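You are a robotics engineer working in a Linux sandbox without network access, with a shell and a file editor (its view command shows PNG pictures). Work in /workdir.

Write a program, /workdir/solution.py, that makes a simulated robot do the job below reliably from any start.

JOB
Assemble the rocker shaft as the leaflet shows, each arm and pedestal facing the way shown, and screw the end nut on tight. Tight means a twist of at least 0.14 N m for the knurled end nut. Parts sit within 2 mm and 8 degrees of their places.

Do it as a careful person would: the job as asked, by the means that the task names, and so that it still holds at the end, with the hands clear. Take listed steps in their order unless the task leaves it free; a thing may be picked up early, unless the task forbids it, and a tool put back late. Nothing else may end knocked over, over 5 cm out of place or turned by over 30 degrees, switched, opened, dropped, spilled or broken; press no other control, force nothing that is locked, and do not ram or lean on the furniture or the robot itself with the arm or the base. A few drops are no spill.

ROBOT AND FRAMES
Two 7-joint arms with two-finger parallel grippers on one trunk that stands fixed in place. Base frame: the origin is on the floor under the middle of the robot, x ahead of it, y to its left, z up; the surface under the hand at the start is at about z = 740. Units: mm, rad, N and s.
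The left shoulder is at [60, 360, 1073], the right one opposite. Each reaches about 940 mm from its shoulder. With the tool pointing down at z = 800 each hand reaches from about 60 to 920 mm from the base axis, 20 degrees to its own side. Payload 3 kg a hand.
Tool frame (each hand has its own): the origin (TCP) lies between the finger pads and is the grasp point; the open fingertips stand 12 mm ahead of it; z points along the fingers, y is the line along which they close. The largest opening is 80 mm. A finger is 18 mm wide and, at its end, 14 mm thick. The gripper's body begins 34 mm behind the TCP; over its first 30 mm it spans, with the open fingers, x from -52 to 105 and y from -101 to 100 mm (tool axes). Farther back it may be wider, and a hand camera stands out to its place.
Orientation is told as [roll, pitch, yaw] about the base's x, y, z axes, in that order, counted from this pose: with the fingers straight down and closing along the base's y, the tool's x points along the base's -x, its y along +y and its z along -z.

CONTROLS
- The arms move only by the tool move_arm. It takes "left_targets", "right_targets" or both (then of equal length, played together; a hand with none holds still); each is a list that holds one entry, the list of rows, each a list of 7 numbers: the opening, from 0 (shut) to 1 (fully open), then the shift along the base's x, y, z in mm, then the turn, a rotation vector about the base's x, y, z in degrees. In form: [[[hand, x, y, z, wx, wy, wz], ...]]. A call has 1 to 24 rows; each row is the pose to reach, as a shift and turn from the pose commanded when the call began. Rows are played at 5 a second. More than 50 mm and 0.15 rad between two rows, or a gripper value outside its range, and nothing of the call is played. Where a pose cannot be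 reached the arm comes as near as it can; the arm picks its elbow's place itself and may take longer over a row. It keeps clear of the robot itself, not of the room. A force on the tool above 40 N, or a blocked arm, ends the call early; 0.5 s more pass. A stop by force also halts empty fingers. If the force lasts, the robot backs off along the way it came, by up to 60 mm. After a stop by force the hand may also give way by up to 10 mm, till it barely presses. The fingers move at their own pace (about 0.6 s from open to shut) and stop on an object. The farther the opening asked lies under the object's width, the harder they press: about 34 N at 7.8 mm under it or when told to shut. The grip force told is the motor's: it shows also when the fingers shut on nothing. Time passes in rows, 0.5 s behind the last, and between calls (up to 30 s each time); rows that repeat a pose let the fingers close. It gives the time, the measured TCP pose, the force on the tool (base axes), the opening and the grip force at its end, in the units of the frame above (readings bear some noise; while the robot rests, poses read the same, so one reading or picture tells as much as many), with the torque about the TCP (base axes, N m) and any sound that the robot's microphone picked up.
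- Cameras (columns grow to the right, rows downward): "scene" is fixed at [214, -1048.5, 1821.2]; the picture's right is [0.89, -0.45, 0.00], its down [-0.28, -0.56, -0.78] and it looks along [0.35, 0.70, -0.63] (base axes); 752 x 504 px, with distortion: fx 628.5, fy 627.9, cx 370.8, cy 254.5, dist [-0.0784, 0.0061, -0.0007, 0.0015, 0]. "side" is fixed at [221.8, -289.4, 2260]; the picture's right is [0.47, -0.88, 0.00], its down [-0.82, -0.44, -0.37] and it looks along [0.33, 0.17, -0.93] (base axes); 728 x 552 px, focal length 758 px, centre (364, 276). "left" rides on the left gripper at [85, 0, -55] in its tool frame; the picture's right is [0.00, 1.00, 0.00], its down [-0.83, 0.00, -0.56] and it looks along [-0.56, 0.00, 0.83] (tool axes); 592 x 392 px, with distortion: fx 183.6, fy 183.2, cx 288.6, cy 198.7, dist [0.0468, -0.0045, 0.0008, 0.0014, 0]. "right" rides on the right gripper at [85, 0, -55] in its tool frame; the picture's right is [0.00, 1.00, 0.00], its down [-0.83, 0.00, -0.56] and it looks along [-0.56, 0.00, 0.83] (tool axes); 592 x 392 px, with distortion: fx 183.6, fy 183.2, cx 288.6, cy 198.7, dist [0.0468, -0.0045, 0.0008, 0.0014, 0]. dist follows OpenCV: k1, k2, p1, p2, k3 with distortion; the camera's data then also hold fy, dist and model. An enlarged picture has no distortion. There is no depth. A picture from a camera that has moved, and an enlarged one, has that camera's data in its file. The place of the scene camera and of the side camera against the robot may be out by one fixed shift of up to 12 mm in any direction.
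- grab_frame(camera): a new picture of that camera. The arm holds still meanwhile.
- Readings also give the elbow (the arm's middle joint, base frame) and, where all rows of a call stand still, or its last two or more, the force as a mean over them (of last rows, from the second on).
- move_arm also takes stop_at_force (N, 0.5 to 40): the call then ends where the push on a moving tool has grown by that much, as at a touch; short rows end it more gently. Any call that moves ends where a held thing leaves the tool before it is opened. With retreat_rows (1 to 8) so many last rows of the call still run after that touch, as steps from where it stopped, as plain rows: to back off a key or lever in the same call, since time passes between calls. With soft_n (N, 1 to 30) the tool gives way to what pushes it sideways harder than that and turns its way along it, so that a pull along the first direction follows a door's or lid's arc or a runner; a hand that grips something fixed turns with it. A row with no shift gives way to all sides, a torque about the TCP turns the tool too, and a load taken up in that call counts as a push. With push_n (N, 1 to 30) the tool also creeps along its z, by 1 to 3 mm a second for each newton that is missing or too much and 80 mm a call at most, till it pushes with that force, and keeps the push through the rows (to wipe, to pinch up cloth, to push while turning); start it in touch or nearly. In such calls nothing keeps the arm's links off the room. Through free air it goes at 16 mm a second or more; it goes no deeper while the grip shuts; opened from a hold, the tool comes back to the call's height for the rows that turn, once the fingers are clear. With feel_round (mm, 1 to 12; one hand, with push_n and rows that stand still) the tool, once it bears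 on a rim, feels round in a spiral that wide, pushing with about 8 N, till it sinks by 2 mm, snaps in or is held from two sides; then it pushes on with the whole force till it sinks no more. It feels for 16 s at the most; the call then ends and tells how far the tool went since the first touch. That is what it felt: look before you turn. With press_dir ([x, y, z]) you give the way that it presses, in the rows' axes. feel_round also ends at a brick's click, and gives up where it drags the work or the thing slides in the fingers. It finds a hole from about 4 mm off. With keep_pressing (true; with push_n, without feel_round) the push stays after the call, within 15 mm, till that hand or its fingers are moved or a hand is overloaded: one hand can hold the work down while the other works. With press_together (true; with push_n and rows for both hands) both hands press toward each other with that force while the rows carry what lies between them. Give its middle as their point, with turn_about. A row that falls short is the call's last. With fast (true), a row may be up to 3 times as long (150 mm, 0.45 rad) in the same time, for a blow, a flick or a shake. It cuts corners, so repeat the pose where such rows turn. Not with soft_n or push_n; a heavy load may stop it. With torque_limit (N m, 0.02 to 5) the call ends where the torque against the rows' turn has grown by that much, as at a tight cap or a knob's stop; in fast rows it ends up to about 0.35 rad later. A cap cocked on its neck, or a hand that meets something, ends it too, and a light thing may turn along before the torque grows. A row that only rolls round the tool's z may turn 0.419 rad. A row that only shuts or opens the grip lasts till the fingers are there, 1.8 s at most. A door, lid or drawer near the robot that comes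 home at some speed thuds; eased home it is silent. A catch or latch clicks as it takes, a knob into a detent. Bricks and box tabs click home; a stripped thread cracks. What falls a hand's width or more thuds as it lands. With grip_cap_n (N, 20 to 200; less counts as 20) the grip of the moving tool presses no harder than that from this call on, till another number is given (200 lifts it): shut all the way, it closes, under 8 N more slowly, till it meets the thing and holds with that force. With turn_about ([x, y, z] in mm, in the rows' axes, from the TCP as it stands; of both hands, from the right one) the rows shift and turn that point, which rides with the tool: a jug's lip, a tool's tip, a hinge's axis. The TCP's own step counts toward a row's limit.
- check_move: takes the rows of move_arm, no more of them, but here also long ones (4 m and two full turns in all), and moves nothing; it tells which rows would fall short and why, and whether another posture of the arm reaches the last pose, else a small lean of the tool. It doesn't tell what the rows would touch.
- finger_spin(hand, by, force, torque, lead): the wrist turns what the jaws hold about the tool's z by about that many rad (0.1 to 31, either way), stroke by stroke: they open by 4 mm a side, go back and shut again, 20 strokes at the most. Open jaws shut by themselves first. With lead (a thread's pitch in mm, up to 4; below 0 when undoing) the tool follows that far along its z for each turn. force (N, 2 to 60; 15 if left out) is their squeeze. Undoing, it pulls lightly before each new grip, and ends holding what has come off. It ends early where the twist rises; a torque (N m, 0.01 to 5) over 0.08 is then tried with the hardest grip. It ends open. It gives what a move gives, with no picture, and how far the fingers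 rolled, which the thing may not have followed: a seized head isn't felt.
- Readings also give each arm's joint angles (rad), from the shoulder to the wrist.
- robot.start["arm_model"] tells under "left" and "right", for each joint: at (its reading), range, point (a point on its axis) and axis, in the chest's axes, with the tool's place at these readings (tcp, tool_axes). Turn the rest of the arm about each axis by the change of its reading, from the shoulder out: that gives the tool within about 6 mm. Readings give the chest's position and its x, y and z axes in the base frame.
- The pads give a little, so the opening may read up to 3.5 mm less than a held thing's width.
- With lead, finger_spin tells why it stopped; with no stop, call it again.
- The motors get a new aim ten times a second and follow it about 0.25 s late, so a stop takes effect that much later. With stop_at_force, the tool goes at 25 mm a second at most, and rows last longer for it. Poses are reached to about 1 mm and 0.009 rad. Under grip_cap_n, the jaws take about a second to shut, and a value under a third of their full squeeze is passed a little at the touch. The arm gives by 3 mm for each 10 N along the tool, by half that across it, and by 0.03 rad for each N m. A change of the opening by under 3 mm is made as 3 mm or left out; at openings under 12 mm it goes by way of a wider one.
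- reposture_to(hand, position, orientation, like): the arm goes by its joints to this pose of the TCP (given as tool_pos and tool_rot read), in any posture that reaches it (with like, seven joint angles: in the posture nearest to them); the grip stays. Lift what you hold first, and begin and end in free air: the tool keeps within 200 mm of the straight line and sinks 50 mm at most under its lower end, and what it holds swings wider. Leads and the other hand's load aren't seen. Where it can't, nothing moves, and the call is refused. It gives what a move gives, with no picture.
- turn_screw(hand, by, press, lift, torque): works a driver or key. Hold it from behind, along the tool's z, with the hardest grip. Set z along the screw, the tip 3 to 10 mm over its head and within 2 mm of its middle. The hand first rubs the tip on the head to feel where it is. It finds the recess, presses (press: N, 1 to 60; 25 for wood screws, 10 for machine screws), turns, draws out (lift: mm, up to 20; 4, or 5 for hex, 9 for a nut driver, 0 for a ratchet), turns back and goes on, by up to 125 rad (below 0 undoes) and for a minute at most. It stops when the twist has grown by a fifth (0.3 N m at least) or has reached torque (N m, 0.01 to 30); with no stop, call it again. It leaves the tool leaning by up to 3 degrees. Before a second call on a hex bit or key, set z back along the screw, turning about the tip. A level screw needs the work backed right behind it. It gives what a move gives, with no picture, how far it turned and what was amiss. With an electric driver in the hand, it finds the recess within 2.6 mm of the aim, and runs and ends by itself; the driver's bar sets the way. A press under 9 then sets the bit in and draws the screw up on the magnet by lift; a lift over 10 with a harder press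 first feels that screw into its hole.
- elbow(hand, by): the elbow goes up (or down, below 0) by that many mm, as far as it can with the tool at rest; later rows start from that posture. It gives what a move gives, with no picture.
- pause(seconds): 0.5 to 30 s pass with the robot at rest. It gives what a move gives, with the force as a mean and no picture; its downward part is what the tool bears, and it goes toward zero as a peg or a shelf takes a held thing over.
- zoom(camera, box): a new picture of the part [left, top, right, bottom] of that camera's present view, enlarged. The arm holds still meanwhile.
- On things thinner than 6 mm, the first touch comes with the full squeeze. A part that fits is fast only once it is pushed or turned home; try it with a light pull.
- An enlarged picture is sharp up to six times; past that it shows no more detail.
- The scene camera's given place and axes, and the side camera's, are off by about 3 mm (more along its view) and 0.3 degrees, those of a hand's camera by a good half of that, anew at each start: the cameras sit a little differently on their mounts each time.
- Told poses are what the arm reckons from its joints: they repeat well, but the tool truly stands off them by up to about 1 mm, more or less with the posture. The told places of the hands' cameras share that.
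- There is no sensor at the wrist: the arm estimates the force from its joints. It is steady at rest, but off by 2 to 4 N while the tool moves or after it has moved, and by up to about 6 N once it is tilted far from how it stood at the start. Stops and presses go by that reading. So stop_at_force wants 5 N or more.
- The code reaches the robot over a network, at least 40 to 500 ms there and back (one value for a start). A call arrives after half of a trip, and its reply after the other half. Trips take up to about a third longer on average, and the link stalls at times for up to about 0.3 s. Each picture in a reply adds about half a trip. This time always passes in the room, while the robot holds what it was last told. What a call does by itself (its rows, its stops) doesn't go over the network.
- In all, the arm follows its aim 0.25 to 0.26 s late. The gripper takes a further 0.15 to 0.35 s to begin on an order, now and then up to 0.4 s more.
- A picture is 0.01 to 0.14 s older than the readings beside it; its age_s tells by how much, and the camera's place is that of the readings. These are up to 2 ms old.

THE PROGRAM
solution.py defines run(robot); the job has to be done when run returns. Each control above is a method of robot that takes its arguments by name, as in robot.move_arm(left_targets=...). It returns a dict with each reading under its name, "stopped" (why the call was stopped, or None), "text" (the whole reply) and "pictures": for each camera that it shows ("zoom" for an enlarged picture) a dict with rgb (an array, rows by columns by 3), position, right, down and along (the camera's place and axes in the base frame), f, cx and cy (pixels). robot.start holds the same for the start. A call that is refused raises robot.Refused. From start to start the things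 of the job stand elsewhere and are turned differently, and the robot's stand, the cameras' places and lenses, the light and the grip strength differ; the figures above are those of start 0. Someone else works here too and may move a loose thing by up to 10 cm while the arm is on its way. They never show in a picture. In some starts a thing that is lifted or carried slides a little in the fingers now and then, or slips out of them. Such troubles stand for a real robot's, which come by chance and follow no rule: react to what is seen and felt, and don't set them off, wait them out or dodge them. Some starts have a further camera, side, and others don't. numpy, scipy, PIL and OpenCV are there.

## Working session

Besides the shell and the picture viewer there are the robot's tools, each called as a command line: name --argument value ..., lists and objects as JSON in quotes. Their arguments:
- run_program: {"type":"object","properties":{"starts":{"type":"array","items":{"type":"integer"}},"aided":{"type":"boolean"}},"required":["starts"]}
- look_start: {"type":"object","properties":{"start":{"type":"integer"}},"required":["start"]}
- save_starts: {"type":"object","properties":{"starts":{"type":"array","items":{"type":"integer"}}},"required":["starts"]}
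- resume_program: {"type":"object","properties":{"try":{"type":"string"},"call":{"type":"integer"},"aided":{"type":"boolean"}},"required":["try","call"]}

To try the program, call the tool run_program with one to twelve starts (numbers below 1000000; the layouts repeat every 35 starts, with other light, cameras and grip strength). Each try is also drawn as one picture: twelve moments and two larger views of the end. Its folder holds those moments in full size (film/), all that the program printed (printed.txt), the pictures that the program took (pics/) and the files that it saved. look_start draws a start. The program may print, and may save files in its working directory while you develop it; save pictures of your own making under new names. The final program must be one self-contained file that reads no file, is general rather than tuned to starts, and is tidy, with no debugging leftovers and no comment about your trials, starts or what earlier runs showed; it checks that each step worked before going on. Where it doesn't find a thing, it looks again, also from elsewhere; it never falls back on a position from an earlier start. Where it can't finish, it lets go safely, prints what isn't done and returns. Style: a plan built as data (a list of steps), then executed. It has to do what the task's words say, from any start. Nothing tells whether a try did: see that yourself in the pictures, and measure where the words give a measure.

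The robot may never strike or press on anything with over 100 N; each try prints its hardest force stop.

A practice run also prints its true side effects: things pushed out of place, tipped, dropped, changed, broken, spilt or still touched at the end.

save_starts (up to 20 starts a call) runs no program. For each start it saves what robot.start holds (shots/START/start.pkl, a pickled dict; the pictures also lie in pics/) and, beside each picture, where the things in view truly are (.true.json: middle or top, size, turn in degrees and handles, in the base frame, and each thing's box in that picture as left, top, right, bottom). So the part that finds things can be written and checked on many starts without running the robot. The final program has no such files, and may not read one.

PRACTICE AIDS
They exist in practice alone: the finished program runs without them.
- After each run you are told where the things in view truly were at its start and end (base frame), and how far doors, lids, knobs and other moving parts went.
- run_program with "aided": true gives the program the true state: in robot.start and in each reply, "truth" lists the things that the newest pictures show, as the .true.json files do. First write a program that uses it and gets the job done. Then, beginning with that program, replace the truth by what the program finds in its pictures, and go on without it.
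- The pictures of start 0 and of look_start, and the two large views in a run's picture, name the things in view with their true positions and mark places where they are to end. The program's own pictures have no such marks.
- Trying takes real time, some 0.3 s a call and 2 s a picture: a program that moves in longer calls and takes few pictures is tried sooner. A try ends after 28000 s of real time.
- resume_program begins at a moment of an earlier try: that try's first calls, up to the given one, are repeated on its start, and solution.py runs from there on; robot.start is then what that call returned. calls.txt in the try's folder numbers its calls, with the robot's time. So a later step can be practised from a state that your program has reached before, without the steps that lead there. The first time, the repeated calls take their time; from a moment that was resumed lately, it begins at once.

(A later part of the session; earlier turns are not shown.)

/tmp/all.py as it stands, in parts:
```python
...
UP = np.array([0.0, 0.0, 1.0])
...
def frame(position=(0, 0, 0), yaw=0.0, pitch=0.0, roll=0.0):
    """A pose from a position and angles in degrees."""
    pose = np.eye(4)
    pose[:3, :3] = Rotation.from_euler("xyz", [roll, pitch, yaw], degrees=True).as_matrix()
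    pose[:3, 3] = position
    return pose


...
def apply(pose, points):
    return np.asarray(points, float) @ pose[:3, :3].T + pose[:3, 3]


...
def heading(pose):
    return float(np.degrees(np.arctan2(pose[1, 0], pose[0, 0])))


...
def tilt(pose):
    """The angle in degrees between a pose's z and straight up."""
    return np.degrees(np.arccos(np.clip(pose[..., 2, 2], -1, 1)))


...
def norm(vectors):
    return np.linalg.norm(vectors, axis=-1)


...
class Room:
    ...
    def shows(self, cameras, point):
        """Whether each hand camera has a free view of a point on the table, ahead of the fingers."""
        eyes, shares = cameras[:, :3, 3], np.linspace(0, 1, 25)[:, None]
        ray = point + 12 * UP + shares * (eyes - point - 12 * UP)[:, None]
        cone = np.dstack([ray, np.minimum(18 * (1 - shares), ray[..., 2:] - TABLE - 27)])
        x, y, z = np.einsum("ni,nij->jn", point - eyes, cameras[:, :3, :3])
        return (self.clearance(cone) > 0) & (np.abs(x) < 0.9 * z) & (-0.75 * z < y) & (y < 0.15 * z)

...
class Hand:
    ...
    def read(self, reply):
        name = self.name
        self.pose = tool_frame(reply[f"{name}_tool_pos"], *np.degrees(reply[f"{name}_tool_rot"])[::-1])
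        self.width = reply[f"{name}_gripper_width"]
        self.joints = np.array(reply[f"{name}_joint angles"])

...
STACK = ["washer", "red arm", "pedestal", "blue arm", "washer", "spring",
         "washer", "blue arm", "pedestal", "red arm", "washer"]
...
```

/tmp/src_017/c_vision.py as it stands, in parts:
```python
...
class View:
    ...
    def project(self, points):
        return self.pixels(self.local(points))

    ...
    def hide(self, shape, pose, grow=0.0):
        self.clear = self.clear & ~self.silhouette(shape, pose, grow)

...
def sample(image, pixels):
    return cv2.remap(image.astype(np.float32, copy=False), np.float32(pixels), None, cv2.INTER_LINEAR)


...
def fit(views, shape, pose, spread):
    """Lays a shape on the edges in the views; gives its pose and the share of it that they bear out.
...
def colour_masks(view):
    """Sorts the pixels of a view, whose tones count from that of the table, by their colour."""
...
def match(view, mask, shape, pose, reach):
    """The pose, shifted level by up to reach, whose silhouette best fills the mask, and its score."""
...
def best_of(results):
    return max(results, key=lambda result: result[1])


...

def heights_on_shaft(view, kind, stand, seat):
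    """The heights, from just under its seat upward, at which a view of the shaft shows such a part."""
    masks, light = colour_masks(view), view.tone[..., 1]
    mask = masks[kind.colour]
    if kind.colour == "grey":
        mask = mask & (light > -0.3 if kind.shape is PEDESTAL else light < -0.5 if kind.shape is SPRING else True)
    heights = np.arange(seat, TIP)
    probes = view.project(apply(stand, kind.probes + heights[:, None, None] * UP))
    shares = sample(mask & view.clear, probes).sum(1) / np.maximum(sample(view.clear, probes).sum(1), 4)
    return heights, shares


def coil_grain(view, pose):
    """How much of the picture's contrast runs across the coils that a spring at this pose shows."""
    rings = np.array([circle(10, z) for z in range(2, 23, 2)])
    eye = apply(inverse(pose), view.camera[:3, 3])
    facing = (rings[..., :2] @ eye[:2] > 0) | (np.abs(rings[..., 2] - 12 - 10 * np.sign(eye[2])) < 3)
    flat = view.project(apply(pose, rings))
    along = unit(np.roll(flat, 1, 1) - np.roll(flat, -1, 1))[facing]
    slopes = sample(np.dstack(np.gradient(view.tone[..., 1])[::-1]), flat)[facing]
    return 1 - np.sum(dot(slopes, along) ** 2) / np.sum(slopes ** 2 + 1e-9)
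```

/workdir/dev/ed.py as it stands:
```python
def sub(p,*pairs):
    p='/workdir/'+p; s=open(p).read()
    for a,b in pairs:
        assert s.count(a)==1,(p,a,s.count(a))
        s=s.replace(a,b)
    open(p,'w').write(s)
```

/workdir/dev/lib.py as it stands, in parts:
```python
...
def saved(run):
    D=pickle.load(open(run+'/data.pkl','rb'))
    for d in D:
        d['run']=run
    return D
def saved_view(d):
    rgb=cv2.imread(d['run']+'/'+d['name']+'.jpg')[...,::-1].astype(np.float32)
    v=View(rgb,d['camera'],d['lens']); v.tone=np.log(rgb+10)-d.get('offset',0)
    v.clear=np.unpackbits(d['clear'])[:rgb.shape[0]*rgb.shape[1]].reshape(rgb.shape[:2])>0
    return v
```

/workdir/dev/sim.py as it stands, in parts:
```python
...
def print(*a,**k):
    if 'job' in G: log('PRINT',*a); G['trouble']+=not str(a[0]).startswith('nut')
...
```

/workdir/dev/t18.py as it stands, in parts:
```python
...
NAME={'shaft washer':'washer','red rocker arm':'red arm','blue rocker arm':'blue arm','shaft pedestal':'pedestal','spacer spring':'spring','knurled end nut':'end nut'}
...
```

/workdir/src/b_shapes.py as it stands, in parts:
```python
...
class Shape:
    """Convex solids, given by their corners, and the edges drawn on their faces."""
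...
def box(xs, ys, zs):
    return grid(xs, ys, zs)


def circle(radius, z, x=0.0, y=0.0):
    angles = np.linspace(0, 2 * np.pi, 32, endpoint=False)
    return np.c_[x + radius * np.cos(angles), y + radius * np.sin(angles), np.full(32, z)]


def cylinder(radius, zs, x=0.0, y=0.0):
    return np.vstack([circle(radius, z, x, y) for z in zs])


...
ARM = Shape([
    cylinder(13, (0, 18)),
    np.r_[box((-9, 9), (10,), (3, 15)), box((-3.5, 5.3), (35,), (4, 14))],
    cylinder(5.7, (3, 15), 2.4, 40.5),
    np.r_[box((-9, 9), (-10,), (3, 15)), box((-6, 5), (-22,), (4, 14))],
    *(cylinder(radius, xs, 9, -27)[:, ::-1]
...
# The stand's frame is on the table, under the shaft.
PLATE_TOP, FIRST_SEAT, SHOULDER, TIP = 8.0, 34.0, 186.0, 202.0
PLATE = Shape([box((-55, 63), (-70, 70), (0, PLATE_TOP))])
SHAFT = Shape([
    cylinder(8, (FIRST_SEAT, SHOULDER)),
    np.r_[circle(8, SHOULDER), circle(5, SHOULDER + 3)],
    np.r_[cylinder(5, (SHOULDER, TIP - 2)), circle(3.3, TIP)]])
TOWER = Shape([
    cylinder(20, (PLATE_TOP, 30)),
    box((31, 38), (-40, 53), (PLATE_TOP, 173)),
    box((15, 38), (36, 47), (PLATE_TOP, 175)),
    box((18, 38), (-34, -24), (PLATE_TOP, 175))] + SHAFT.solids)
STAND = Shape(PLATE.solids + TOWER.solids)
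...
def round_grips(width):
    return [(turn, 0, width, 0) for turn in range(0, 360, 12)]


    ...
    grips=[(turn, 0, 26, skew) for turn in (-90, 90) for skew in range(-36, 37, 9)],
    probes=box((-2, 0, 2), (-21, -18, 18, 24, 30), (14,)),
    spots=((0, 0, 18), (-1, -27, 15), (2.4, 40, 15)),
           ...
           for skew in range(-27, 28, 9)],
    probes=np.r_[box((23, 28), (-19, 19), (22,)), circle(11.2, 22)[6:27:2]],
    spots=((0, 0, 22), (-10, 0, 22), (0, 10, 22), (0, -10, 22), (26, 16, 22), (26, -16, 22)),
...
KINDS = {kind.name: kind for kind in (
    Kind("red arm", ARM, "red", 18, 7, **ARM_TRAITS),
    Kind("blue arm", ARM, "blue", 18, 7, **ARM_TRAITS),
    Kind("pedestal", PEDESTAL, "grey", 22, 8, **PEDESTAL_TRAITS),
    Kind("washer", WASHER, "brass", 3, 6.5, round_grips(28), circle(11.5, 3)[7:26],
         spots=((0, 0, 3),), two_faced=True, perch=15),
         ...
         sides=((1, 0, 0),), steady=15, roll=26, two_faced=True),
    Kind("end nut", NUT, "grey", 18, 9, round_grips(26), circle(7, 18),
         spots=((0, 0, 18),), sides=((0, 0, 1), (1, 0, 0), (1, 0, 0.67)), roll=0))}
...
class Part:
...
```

```bash
cd /workdir/dev; python3 - <<'E'
from ed import sub
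# ---- shapes
sub('src/b_shapes.py',
('''TOWER = Shape([''','''SHAFT_END = Shape([cylinder(8, (SHOULDER - 1, SHOULDER)), SHAFT.solids[2]], [(circle(8, SHOULDER), UP)])
TOWER = Shape(['''),
('''PLATE_TOP, FIRST_SEAT, SHOULDER, TIP = 8.0, 34.0, 186.0, 202.0''','''PLATE_TOP, FIRST_SEAT, GUIDE_TOP, SHOULDER, TIP = 8.0, 34.0, 173.0, 186.0, 202.0'''),
('''(PLATE_TOP, 173))''','''(PLATE_TOP, GUIDE_TOP))'''),
('''box((15, 38), (36, 47), (PLATE_TOP, 175))''','''box((15, 38), (36, 47), (PLATE_TOP, GUIDE_TOP + 2))'''),
('''box((18, 38), (-34, -24), (PLATE_TOP, 175))''','''box((18, 38), (-34, -24), (PLATE_TOP, GUIDE_TOP + 2))'''),
('''probes=box((-2, 0, 2), (-21, -18, 18, 24, 30), (14,)),''','''probes=box((-8, -5), (-10, 10), (6, 9, 12)),'''),
('''probes=np.r_[box((23, 28), (-19, 19), (22,)), circle(11.2, 22)[6:27:2]],''','''probes=box((-8,), (-11.5, -10.5, 10.5, 11.5), (7, 12, 17)),'''),
('''round_grips(26), circle(7, 18),''','''round_grips(26), box((-9,), (-9, -8, 8, 9), (6, 10, 14)),'''))
# ---- vision
s=open('/workdir/src/c_vision.py').read()
a=s.index('def heights_on_shaft'); b=s.index('def coil_grain')
s=s[:a]+s[b:]+'''

def find_on_shaft(view, kind, stand, seat):
    """A part of this kind that a view of the shaft shows on its seat or above it; or None."""
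    masks, light = colour_masks(view), view.tone[..., 1]
    mask = {"blue arm": view.tone[..., 2] - view.tone[..., 0] > 0.75, "pedestal": masks["grey"] & (light > -0.3),
            "spring": masks["grey"] & (light < -0.5)}.get(kind.name, masks[kind.colour])
    heights = np.arange(seat, TIP - 4)
    probes = view.project(apply(stand, kind.probes + heights[:, None, None] * UP))
    shares = sample(mask & view.clear, probes).mean(1)
    find_on_shaft.shares = shares
    if shares.max() < 0.7:
        return None
    height = seat if shares[0] > 0.7 else heights[shares > 0.7].mean()
    poses = [stand @ frame((0, 0, height), yaw) for yaw in range(0, 360 if kind.facing else 1, 10)]
    pose, _ = best_of(match(view, mask, kind.shape, pose, 1) for pose in poses)
    loose = 3 * (height > seat)
    return Part(kind, fit([view], kind.shape, pose, (0.7, 0.7, 1 + loose, loose, loose, 4 * kind.facing))[0])


def find_turn(view, part):
    """The pose of an arm on the shaft, with the turn that a view shows."""
    return best_of(fit([view], ARM, part.pose @ frame(yaw=yaw), (0.7, 0.7, 0.3, 0, 0, 3)) for yaw in range(-18, 19, 6))[0]
'''
open('/workdir/src/c_vision.py','w').write(s)
E
cat > t32.py <<'E'
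from t18 import *
import collections
rows=collections.defaultdict(list); errs=[]; ims=[]
for run in sorted(glob.glob('../runs/'+sys.argv[1])):
    D=[d for d in saved(run) if d['name'][5:]=='stand'][2:]
    for d in D:
        v=saved_view(d); st=d['stand']; n=len(d['stack']); names=STACK+['end nut']; seat=FIRST_SEAT+sum(KINDS[k].height for k,p in d['stack'])
        T=[t for t in d['truth'] if t['name'] in NAME and norm(np.array(t['centre'][:2])-st[:2,3])<15 and t['centre'][2]<942]
        if n>=12: continue
        k=KINDS[names[n]]; mine=[t for t in T if NAME[t['name']]==k.name and t['centre'][2]>740+seat-1]
        p=find_on_shaft(v,k,st,seat); sh=find_on_shaft.shares
        rows[k.name,bool(mine)].append(round(float(sh[0] if mine else sh.max()),1))
        if mine and (p is None or abs(p.pose[2,3]-740-seat)>2 or abs(heading(p.pose))>8): print(run[-3:],d['name'],k.name,mine[-1]['centre'],mine[-1]['yaw']+90,mine[-1]['tilt'],p and (p.pose[:3,3].round(1),round(heading(p.pose)),round(tilt(p.pose))))
        if mine and n<11:
            k2=KINDS[names[n+1]]; find_on_shaft(v,k2,st,seat+k.height); rows[k2.name,False].append(round(float(find_on_shaft.shares.max()),1))
        if n>=10:
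            stack=[Part(KINDS[k],p) for k,p in d['stack']]+[Part(k,st@frame((0,0,seat)))]; r=[]
            for q in stack[::-1]:
                if q.kind.shape is ARM:
                    q.pose=find_turn(v,q); t=[t for t in T if abs(t['centre'][2]-q.pose[2,3]-9)<4]
                    r.append((round(heading(q.pose),1),t and t[-1]['yaw']+90))
                v.hide(q.kind.shape,q.pose,1)
            print(run[-3:],d['name'],r)
for k,r in sorted(rows.items()): print(k,sorted(r)[:14] if k[1] else sorted(r)[-14:])
E
OMP_NUM_THREADS=1 python3 t32.py '017_*'
```

```text
106 v016_stand pedestal [778.0, -80.0, 806.0] 0.0 2 (array([771.2, -79.5, 823.4]), 162, 2)
106 v019_stand blue arm [769.0, -73.0, 826.0] -11.0 0 (array([769.3, -79.1, 816.9]), -11, 0)
106 v043_stand [(-0.4, -3.0), (4.8, 5.0), (16.6, -11.0), (11.0, 12.0)]
106 v046_stand [(17.5, -3.0), (5.1, 5.0), (15.9, -11.0), (11.1, 12.0)]
109 v020_stand pedestal [678.0, 20.0, 806.0] 0.0 1 (array([671.6,  19.1, 808. ]), 170, 3)
109 v040_stand pedestal [679.0, 19.0, 929.0] -7.0 11 (array([670.1,  20. , 919.3]), -8, 11)
109 v046_stand [(-18.4, -1.0), (-0.4, -1.0), (1.2, 0.0), (-20.8, 1.0)]
109 v049_stand end nut [670.0, 20.0, 936.0] -30.0 0 (array([669.7,  20.4, 928.2]), -1, 0)
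109 v049_stand [(1.0, -1.0), (-0.1, -1.0), (-16.4, 0.0), (0.4, 1.0)]
111 v022_stand pedestal [728.0, 20.0, 806.0] -1.0 2 (array([718.9,  18.9, 817.8]), -3, 1)
111 v046_stand [(-20.2, 3.0), (1.5, 0.0), (-4.5, 0.0), (1.0, 3.0)]
111 v049_stand end nut [720.0, 20.0, 936.0] 184.0 0 (array([718.2,  19.2, 928.4]), 0, 0)
111 v049_stand [(4.9, 3.0), (0.7, 0.0), (19.6, 0.0), (3.9, 3.0)]
112 v013_stand pedestal [678.0, 20.0, 806.0] 0.0 2 (array([671.1,  19.7, 822.8]), 178, 3)
112 v037_stand [(1.8, -1.0), (0.5, 0.0), (16.7, 2.0), (1.1, 0.0)]
112 v040_stand [(0.2, -1.0), (1.0, 0.0), (2.9, 2.0), (1.6, 0.0)]
113 v026_stand pedestal [678.0, 121.0, 806.0] 1.0 0 (array([672.1, 119. , 820.5]), 178, 1)
113 v029_stand blue arm [667.0, 126.0, 826.0] 9.0 0 (array([670.5, 119.5, 816.8]), 10, 0)
113 v047_stand blue arm [672.0, 126.0, 918.0] -33.0 4 (array([672.5, 120.2, 906.1]), -31, 5)
114 v021_stand pedestal [678.0, -80.0, 806.0] 0.0 2 (array([672.4, -79.8, 823.4]), -159, 1)
114 v048_stand [(-21.2, -2.0), (-0.6, -1.0), (-4.4, -5.0), (-0.6, 1.0)]
114 v051_stand [(0.4, -2.0), (-1.2, -1.0), (-4.5, -5.0), (-0.9, 1.0)]
115 v013_stand red arm [719.0, -24.0, 786.0] -9.0 0 (array([720.3, -29.3, 778.1]), -9, 0)
115 v016_stand pedestal [728.0, -31.0, 806.0] -1.0 1 (array([722.1, -28.4, 821.8]), -176, 4)
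116 v017_stand pedestal [678.0, 71.0, 806.0] 1.0 1 (array([671. ,  69.5, 822.2]), 173, 1)
116 v041_stand [(2.6, 0.0), (4.0, 3.0), (13.3, -2.0), (3.9, 1.0)]
116 v044_stand [(1.5, 0.0), (3.5, 3.0), (17.2, -2.0), (4.1, 1.0)]
('blue arm', False) [0.0, 0.0, 0.0, 0.0, 0.0, 0.0, 0.0, 0.0, 0.0, 0.0, 0.0, 0.0, 0.0, 0.0]
('blue arm', True) [0.0, 0.9, 1.0, 1.0, 1.0, 1.0, 1.0, 1.0, 1.0, 1.0, 1.0, 1.0, 1.0, 1.0]
('end nut', False) [0.2, 0.2, 0.3, 0.3, 0.3, 0.4]
('end nut', True) [0.6, 0.6, 0.7, 0.8, 0.9, 0.9]
('pedestal', False) [0.1, 0.1, 0.1, 0.1, 0.1, 0.2, 0.2, 0.2, 0.2, 0.2, 0.3, 0.3, 0.3, 0.3]
('pedestal', True) [0.1, 0.1, 0.2, 0.2, 0.3, 0.4, 0.4, 0.4, 0.5, 1.0, 1.0, 1.0, 1.0, 1.0]
('red arm', False) [0.0, 0.0, 0.0, 0.0, 0.0, 0.0, 0.0, 0.0, 0.0, 0.0, 0.0, 0.0, 0.0, 0.0]
('red arm', True) [0.9, 1.0, 1.0, 1.0, 1.0, 1.0, 1.0, 1.0, 1.0, 1.0, 1.0, 1.0, 1.0, 1.0]
('spring', False) [0.0, 0.0, 0.0, 0.0, 0.0, 0.0, 0.1, 0.1, 0.1]
('spring', True) [1.0, 1.0, 1.0, 1.0, 1.0, 1.0, 1.0]
('washer', False) [0.0, 0.0, 0.0, 0.0, 0.0, 0.0, 0.0, 0.0, 0.0, 0.0, 0.0, 0.0, 0.0, 0.0]
('washer', True) [1.0, 1.0, 1.0, 1.0, 1.0, 1.0, 1.0, 1.0, 1.0, 1.0, 1.0, 1.0, 1.0, 1.0]
```

```bash
cd /workdir && wc -l src/* dev/*.py && cat src/a_base.py src/b_shapes.py
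```

```text
   115 src/a_base.py
   210 src/b_shapes.py
   353 src/c_vision.py
   103 src/d_kin.py
   292 src/e_plan.py
   164 src/f_hand.py
   445 src/g_job.py
    11 dev/aid.py
    42 dev/base.py
     5 dev/build.py
    26 dev/cards.py
    27 dev/e1.py
    46 dev/e10.py
    11 dev/e11.py
    35 dev/e2.py
    30 dev/e3.py
    34 dev/e4.py
    15 dev/e5.py
    58 dev/e6.py
    38 dev/e7.py
    44 dev/e8.py
    18 dev/e9.py
     6 dev/ed.py
    10 dev/fake.py
    78 dev/hook.py
    40 dev/lib.py
   132 dev/old_kin.py
    14 dev/sheet.py
    65 dev/sim.py
    19 dev/stands.py
    22 dev/surv.py
    22 dev/t1.py
    38 dev/t10.py
    11 dev/t11.py
    22 dev/t12.py
    13 dev/t13.py
     9 dev/t14.py
    12 dev/t15.py
    39 dev/t16.py
    39 dev/t17.py
    59 dev/t18.py
    30 dev/t19.py
     4 dev/t2.py
    23 dev/t20.py
    19 dev/t21.py
    12 dev/t22.py
    13 dev/t23.py
    13 dev/t24.py
    12 dev/t25.py
    16 dev/t26.py
    41 dev/t27.py
    12 dev/t28.py
    14 dev/t29.py
    20 dev/t3.py
     8 dev/t30.py
    17 dev/t31.py
    24 dev/t32.py
    25 dev/t4.py
     9 dev/t5.py
    30 dev/t6.py
    56 dev/t7.py
    14 dev/t8.py
    16 dev/t9.py
    36 dev/t_kin.py
    15 dev/top.py
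    20 dev/tri.py
    20 dev/truth.py
     9 dev/world.py
  3300 total
"""Assembles the rocker shaft: finds each part, threads it on the shaft and screws the nut on.

Lengths are in mm and poses are 4 x 4 matrices in the base frame. A part's own frame has its
origin in the middle of the bore's lower end and z along the bore; on the shaft its x points
at the guide and its y to the left.
"""
import copy
import itertools
from dataclasses import dataclass, field, replace

import cv2
import numpy as np
from scipy.spatial.transform import Rotation

TABLE = 740.0
OPEN = 80.0
HANDS = ("left", "right")
UP = np.array([0.0, 0.0, 1.0])


# ------------------------------------------------------------------------------------ geometry

def frame(position=(0, 0, 0), yaw=0.0, pitch=0.0, roll=0.0):
    """A pose from a position and angles in degrees."""
    pose = np.eye(4)
    pose[:3, :3] = Rotation.from_euler("xyz", [roll, pitch, yaw], degrees=True).as_matrix()
    pose[:3, 3] = position
    return pose


def tool_frame(position=(0, 0, 0), yaw=0.0, pitch=0.0, roll=0.0):
    """A tool pose. At zero angles the fingers point down; a positive pitch lifts the camera."""
    return frame(position, yaw, pitch, roll) @ np.diag([-1.0, 1.0, -1.0, 1.0])


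def tool_frames(angles):
    """Tool poses at the origin for many rows of yaw, pitch and roll."""
    poses = np.tile(np.eye(4), (len(angles), 1, 1))
    poses[:, :3, :3] = Rotation.from_euler("ZYX", angles, degrees=True).as_matrix() * (-1, 1, -1)
    return poses


def grid(*axes):
    return np.array(list(itertools.product(*axes)), float)


def shifted(pose, shift):
    moved = np.array(pose, float)
    moved[..., :3, 3] += shift
    return moved


def raised(poses, z):
    """The poses, lifted to at least that height."""
    higher = np.array(poses)
    higher[..., 2, 3] = np.maximum(higher[..., 2, 3], z)
    return higher


def apply(pose, points):
    return np.asarray(points, float) @ pose[:3, :3].T + pose[:3, 3]


def inverse(pose):
    return np.linalg.inv(pose)


def nudged(pose, step):
    """The pose after a shift and a turn (a rotation vector in rad), both in its own axes."""
    delta = np.eye(4)
    delta[:3, :3] = Rotation.from_rotvec(step[3:]).as_matrix()
    delta[:3, 3] = step[:3]
    return pose @ delta


def difference(start, end):
    """The step that nudges one pose onto another."""
    delta = inverse(start) @ end
    return np.r_[delta[:3, 3], Rotation.from_matrix(delta[:3, :3]).as_rotvec()]


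def heading(pose):
    return float(np.degrees(np.arctan2(pose[1, 0], pose[0, 0])))


def lean(pose):
    """The angle in degrees between a pose's z and the vertical, either way up."""
    return np.degrees(np.arccos(np.minimum(1.0, np.abs(pose[..., 2, 2]))))


def tilt(pose):
    """The angle in degrees between a pose's z and straight up."""
    return np.degrees(np.arccos(np.clip(pose[..., 2, 2], -1, 1)))


def wrapped(degrees):
    return (degrees + 180.0) % 360.0 - 180.0


def norm(vectors):
    return np.linalg.norm(vectors, axis=-1)


def dot(first, second):
    return np.sum(first * second, axis=-1)


def unit(vectors):
    return vectors / np.maximum(norm(vectors)[..., None], 1e-9)


def gap(first, second):
    """The level distance between two poses."""
    return float(norm(first[:2, 3] - second[:2, 3]))

# -------------------------------------------------------------------------------------- shapes

@dataclass(eq=False)
class Shape:
    """Convex solids, given by their corners, and the edges drawn on their faces."""

    solids: list
    rims: list = field(default_factory=list)

    def moved(self, pose):
        return Shape([apply(pose, solid) for solid in self.solids],
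                     [(apply(pose, rim), pose[:3, :3] @ facing) for rim, facing in self.rims])

    def corners(self, pose):
        return apply(pose, np.vstack(self.solids))


def box(xs, ys, zs):
    return grid(xs, ys, zs)


def circle(radius, z, x=0.0, y=0.0):
    angles = np.linspace(0, 2 * np.pi, 32, endpoint=False)
    return np.c_[x + radius * np.cos(angles), y + radius * np.sin(angles), np.full(32, z)]


def cylinder(radius, zs, x=0.0, y=0.0):
    return np.vstack([circle(radius, z, x, y) for z in zs])


def end_rims(height, *radii):
    """Circles on both ends of a part, each with the way that it faces."""
    return [(circle(radius, z), way * UP) for radius in radii for z, way in ((0, -1), (height, 1))]


ARM = Shape([
    cylinder(13, (0, 18)),
    np.r_[box((-9, 9), (10,), (3, 15)), box((-3.5, 5.3), (35,), (4, 14))],
    cylinder(5.7, (3, 15), 2.4, 40.5),
    np.r_[box((-9, 9), (-10,), (3, 15)), box((-6, 5), (-22,), (4, 14))],
    *(cylinder(radius, xs, 9, -27)[:, ::-1]
      for radius, xs in ((6.5, (-7, 5)), (5.4, (-11.5, -7)), (2.9, (-17.5, 12.2))))],
    end_rims(18, 8.35, 11.7))
PEDESTAL = Shape([
    cylinder(14, (0, 22)),
    box((0, 22), (-12, 12), (1, 21)),
    box((21.3, 30), (-21, 21), (0, 22))], end_rims(22, 8.3))
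WASHER = Shape([cylinder(14, (0, 3))], end_rims(3, 8.4))
SPRING = Shape([np.r_[cylinder(11.4, (1.8, 22.2)), cylinder(10.3, (0.3, 23.7))]],
               [(circle(8.9, z), way * UP) for z, way in ((1.5, -1), (22.5, 1))])
NUT = Shape([cylinder(12.8, (0, 14.5)), np.r_[cylinder(11.8, (14.5, 16.5)), circle(10.3, 18)]],
            [(circle(5, 0), -UP), (circle(12.3, 0), -UP), (circle(10.3, 18), UP)])

# The stand's frame is on the table, under the shaft.
PLATE_TOP, FIRST_SEAT, GUIDE_TOP, SHOULDER, TIP = 8.0, 34.0, 173.0, 186.0, 202.0
PLATE = Shape([box((-55, 63), (-70, 70), (0, PLATE_TOP))])
SHAFT = Shape([
    cylinder(8, (FIRST_SEAT, SHOULDER)),
    np.r_[circle(8, SHOULDER), circle(5, SHOULDER + 3)],
    np.r_[cylinder(5, (SHOULDER, TIP - 2)), circle(3.3, TIP)]])
SHAFT_END = Shape([cylinder(8, (SHOULDER - 1, SHOULDER)), SHAFT.solids[2]], [(circle(8, SHOULDER), UP)])
TOWER = Shape([
    cylinder(20, (PLATE_TOP, 30)),
    box((31, 38), (-40, 53), (PLATE_TOP, GUIDE_TOP)),
    box((15, 38), (36, 47), (PLATE_TOP, GUIDE_TOP + 2)),
    box((18, 38), (-34, -24), (PLATE_TOP, GUIDE_TOP + 2))] + SHAFT.solids)
STAND = Shape(PLATE.solids + TOWER.solids)
BOLTS = Shape([cylinder(7, (PLATE_TOP, 13), x, y) for x in (-43, 53) for y in (-58, 58)]
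              + [box((-28, -20), (-4, 4), (15, 23))])

# A peg of the washers' rack with its share of the board, from the washer on it.
PEG = Shape([cylinder(11, (-15, 0)), cylinder(7, (0, 3)), cylinder(45, (-15, -11))])


@dataclass
class Card:
    """A leaning card. Its frame leans with it and starts where its face would meet the table."""

    half_width: float
    span: tuple     # where its face begins and ends
    slope: float    # in degrees from the vertical
    place: tuple    # about where it stands from the shaft

    def margin(self):
        """A band along the lower edge of its face and some way up both sides."""
        edge, low = self.half_width, self.span[0]
        return Shape([box((0, 0.1), (-edge, edge), (low, low + 8)),
                      *(box((0, 0.1), (way * edge, way * (edge - 7)), (low, low + 60)) for way in (-1, 1))])

    def bulk(self):
        """The card with the prop behind it and the ledge that a raised card stands on."""
        ys = (-self.half_width, self.half_width)
        heel = apply(frame(pitch=-self.slope), box((200,), ys, (0,)))
        ledge = [box((-12, 0), ys, (-4, 12))] if self.span[0] else []
        return Shape([np.r_[box((0,), ys, self.span), heel]] + ledge)


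CARDS = (Card(210, (0, 304), 29.4, (140, 290, 0)), Card(180, (17, 313), 20.8, (175, -260, 0)))

# The edges of the black pads' sides that face the camera, in the tool frame, with the jaws open.
PADS = Shape([], [(box((9,), way * np.array(ys), zs), np.array([1.0, 0.0, 0.0])) for way in (-1, 1)
                  for ys, zs in (((40, 49), (9,)), ((42, 49), (-6.2,)), ((49.3,), (-5, 8)))])


def gripper(width):
    """What the hand's camera sees of the gripper, in the tool frame."""
    solids = [box((-25, 25), (-105, 105), (-60, -34))]
    for way in (-1, 1):
        inner, outer = way * width / 2, way * (width / 2 + 14.2)
        solids.append(box((-9, 9), (inner, outer), (-6.2, 9)))
        solids.append(np.r_[box((-9, 9), (inner + way * 6, outer + way * 2), (-6,)),
                            box((-11, 11), (inner + way * 6, outer + way * 14), (-36,))])
    return Shape(solids)


@dataclass(eq=False)
class Kind:
    """A kind of part."""

    name: str
    shape: Shape
    colour: str
    height: float
    hold: float             # how far behind its middle the TCP takes it
    grips: list             # ways to grip it: the jaws' turn, their middle's x, its width there, their skew
    probes: np.ndarray      # where it shows its colour when it is on the shaft
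    spots: tuple = ()       # where on its top a fingertip can slide it about
    sides: tuple = ()       # how else it can lie: which way is down, in its own frame
    steady: float = 35.0    # the tilt from which it falls back upright
    roll: float = 14.0      # by how much the jaws may lean sideways when they only move it aside
    facing: bool = False    # whether its turn on the shaft matters
    two_faced: bool = False  # whether it is the same either way up
    perch: float = 0.0      # how high above the table it is kept

    def middle(self, pose):
        return apply(pose, (0, 0, self.height / 2))

    def bottom(self, pose):
        return self.shape.corners(pose)[:, 2].min()

    def resting(self, pose):
        """The pose, shifted so that the part lies on z = 0 with its middle over the origin."""
        return shifted(pose, np.r_[-self.middle(pose)[:2], -self.bottom(pose)])

    def rests(self):
        """The ways that it can lie, beginning with how it is kept."""
        turns = [Rotation.align_vectors([-UP], [down])[0].as_rotvec() for down in (-UP, *self.sides)]
        rests = [self.resting(nudged(np.eye(4), np.r_[0, 0, 0, turn])) for turn in turns]
        return [frame((0, 0, self.perch))] * bool(self.perch) + rests

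    def upset(self, pose):
        """By how many degrees it is from standing upright."""
        return lean(pose) if self.two_faced else tilt(pose)


def round_grips(width):
    return [(turn, 0, width, 0) for turn in range(0, 360, 12)]


ARM_TRAITS = dict(
    grips=[(turn, 0, 26, skew) for turn in (-90, 90) for skew in range(-36, 37, 9)],
    probes=box((-8, -5), (-10, 10), (6, 9, 12)),
    spots=((0, 0, 18), (-1, -27, 15), (2.4, 40, 15)),
    sides=((0, 0, 1), (-1, 0.25, 0), (1, 0.125, 0)), steady=70, facing=True)
PEDESTAL_TRAITS = dict(
    grips=[(turn, x, width, skew) for turn, x, width in ((0, 0, 28), (180, 0, 28), (-90, 8, 44), (90, 8, 44))
           for skew in range(-27, 28, 9)],
    probes=box((-8,), (-11.5, -10.5, 10.5, 11.5), (7, 12, 17)),
    spots=((0, 0, 22), (-10, 0, 22), (0, 10, 22), (0, -10, 22), (26, 16, 22), (26, -16, 22)),
    sides=((1, 0, 0), (-0.3, 1, 0)), facing=True, two_faced=True)
KINDS = {kind.name: kind for kind in (
    Kind("red arm", ARM, "red", 18, 7, **ARM_TRAITS),
    Kind("blue arm", ARM, "blue", 18, 7, **ARM_TRAITS),
    Kind("pedestal", PEDESTAL, "grey", 22, 8, **PEDESTAL_TRAITS),
    Kind("washer", WASHER, "brass", 3, 6.5, round_grips(28), circle(11.5, 3)[7:26],
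         spots=((0, 0, 3),), two_faced=True, perch=15),
    Kind("spring", SPRING, "grey", 24, 8, round_grips(23), box((-10,), (-4, -2, 0, 2, 4), range(12, 23, 2)),
         sides=((1, 0, 0),), steady=15, roll=26, two_faced=True),
    Kind("end nut", NUT, "grey", 18, 9, round_grips(26), box((-9,), (-9, -8, 8, 9), (6, 10, 14)),
         spots=((0, 0, 18),), sides=((0, 0, 1), (1, 0, 0), (1, 0, 0.67)), roll=0))}


@dataclass(eq=False)
class Part:
    kind: Kind
    pose: np.ndarray

    def is_upright(self):
        return self.kind.upset(self.pose) < 20

    def is_perched(self):
        return self.kind.perch > 0 and self.pose[2, 3] > TABLE + 12

    def is_thin(self):
        """Whether the fingertips have to touch what it lies on to get hold of it."""
        return self.kind.perch > 0 and not self.is_perched()

    def is_on_edge(self):
        return self.kind.shape is ARM and lean(self.pose) > 45

    def place(self):
        """The point on the table under its middle."""
        return np.r_[self.kind.middle(self.pose)[:2], TABLE]

    def spots(self):
        """Where a fingertip can press on it to slide it about."""
        top = self.kind.shape.solids[0] if self.kind.spots else np.zeros((0, 3))
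        if self.is_upright() or not len(top):
            return apply(self.pose, np.reshape(self.kind.spots, (-1, 3)))
        return np.r_[self.place()[:2], apply(self.pose, top)[:, 2].max()][None]
```

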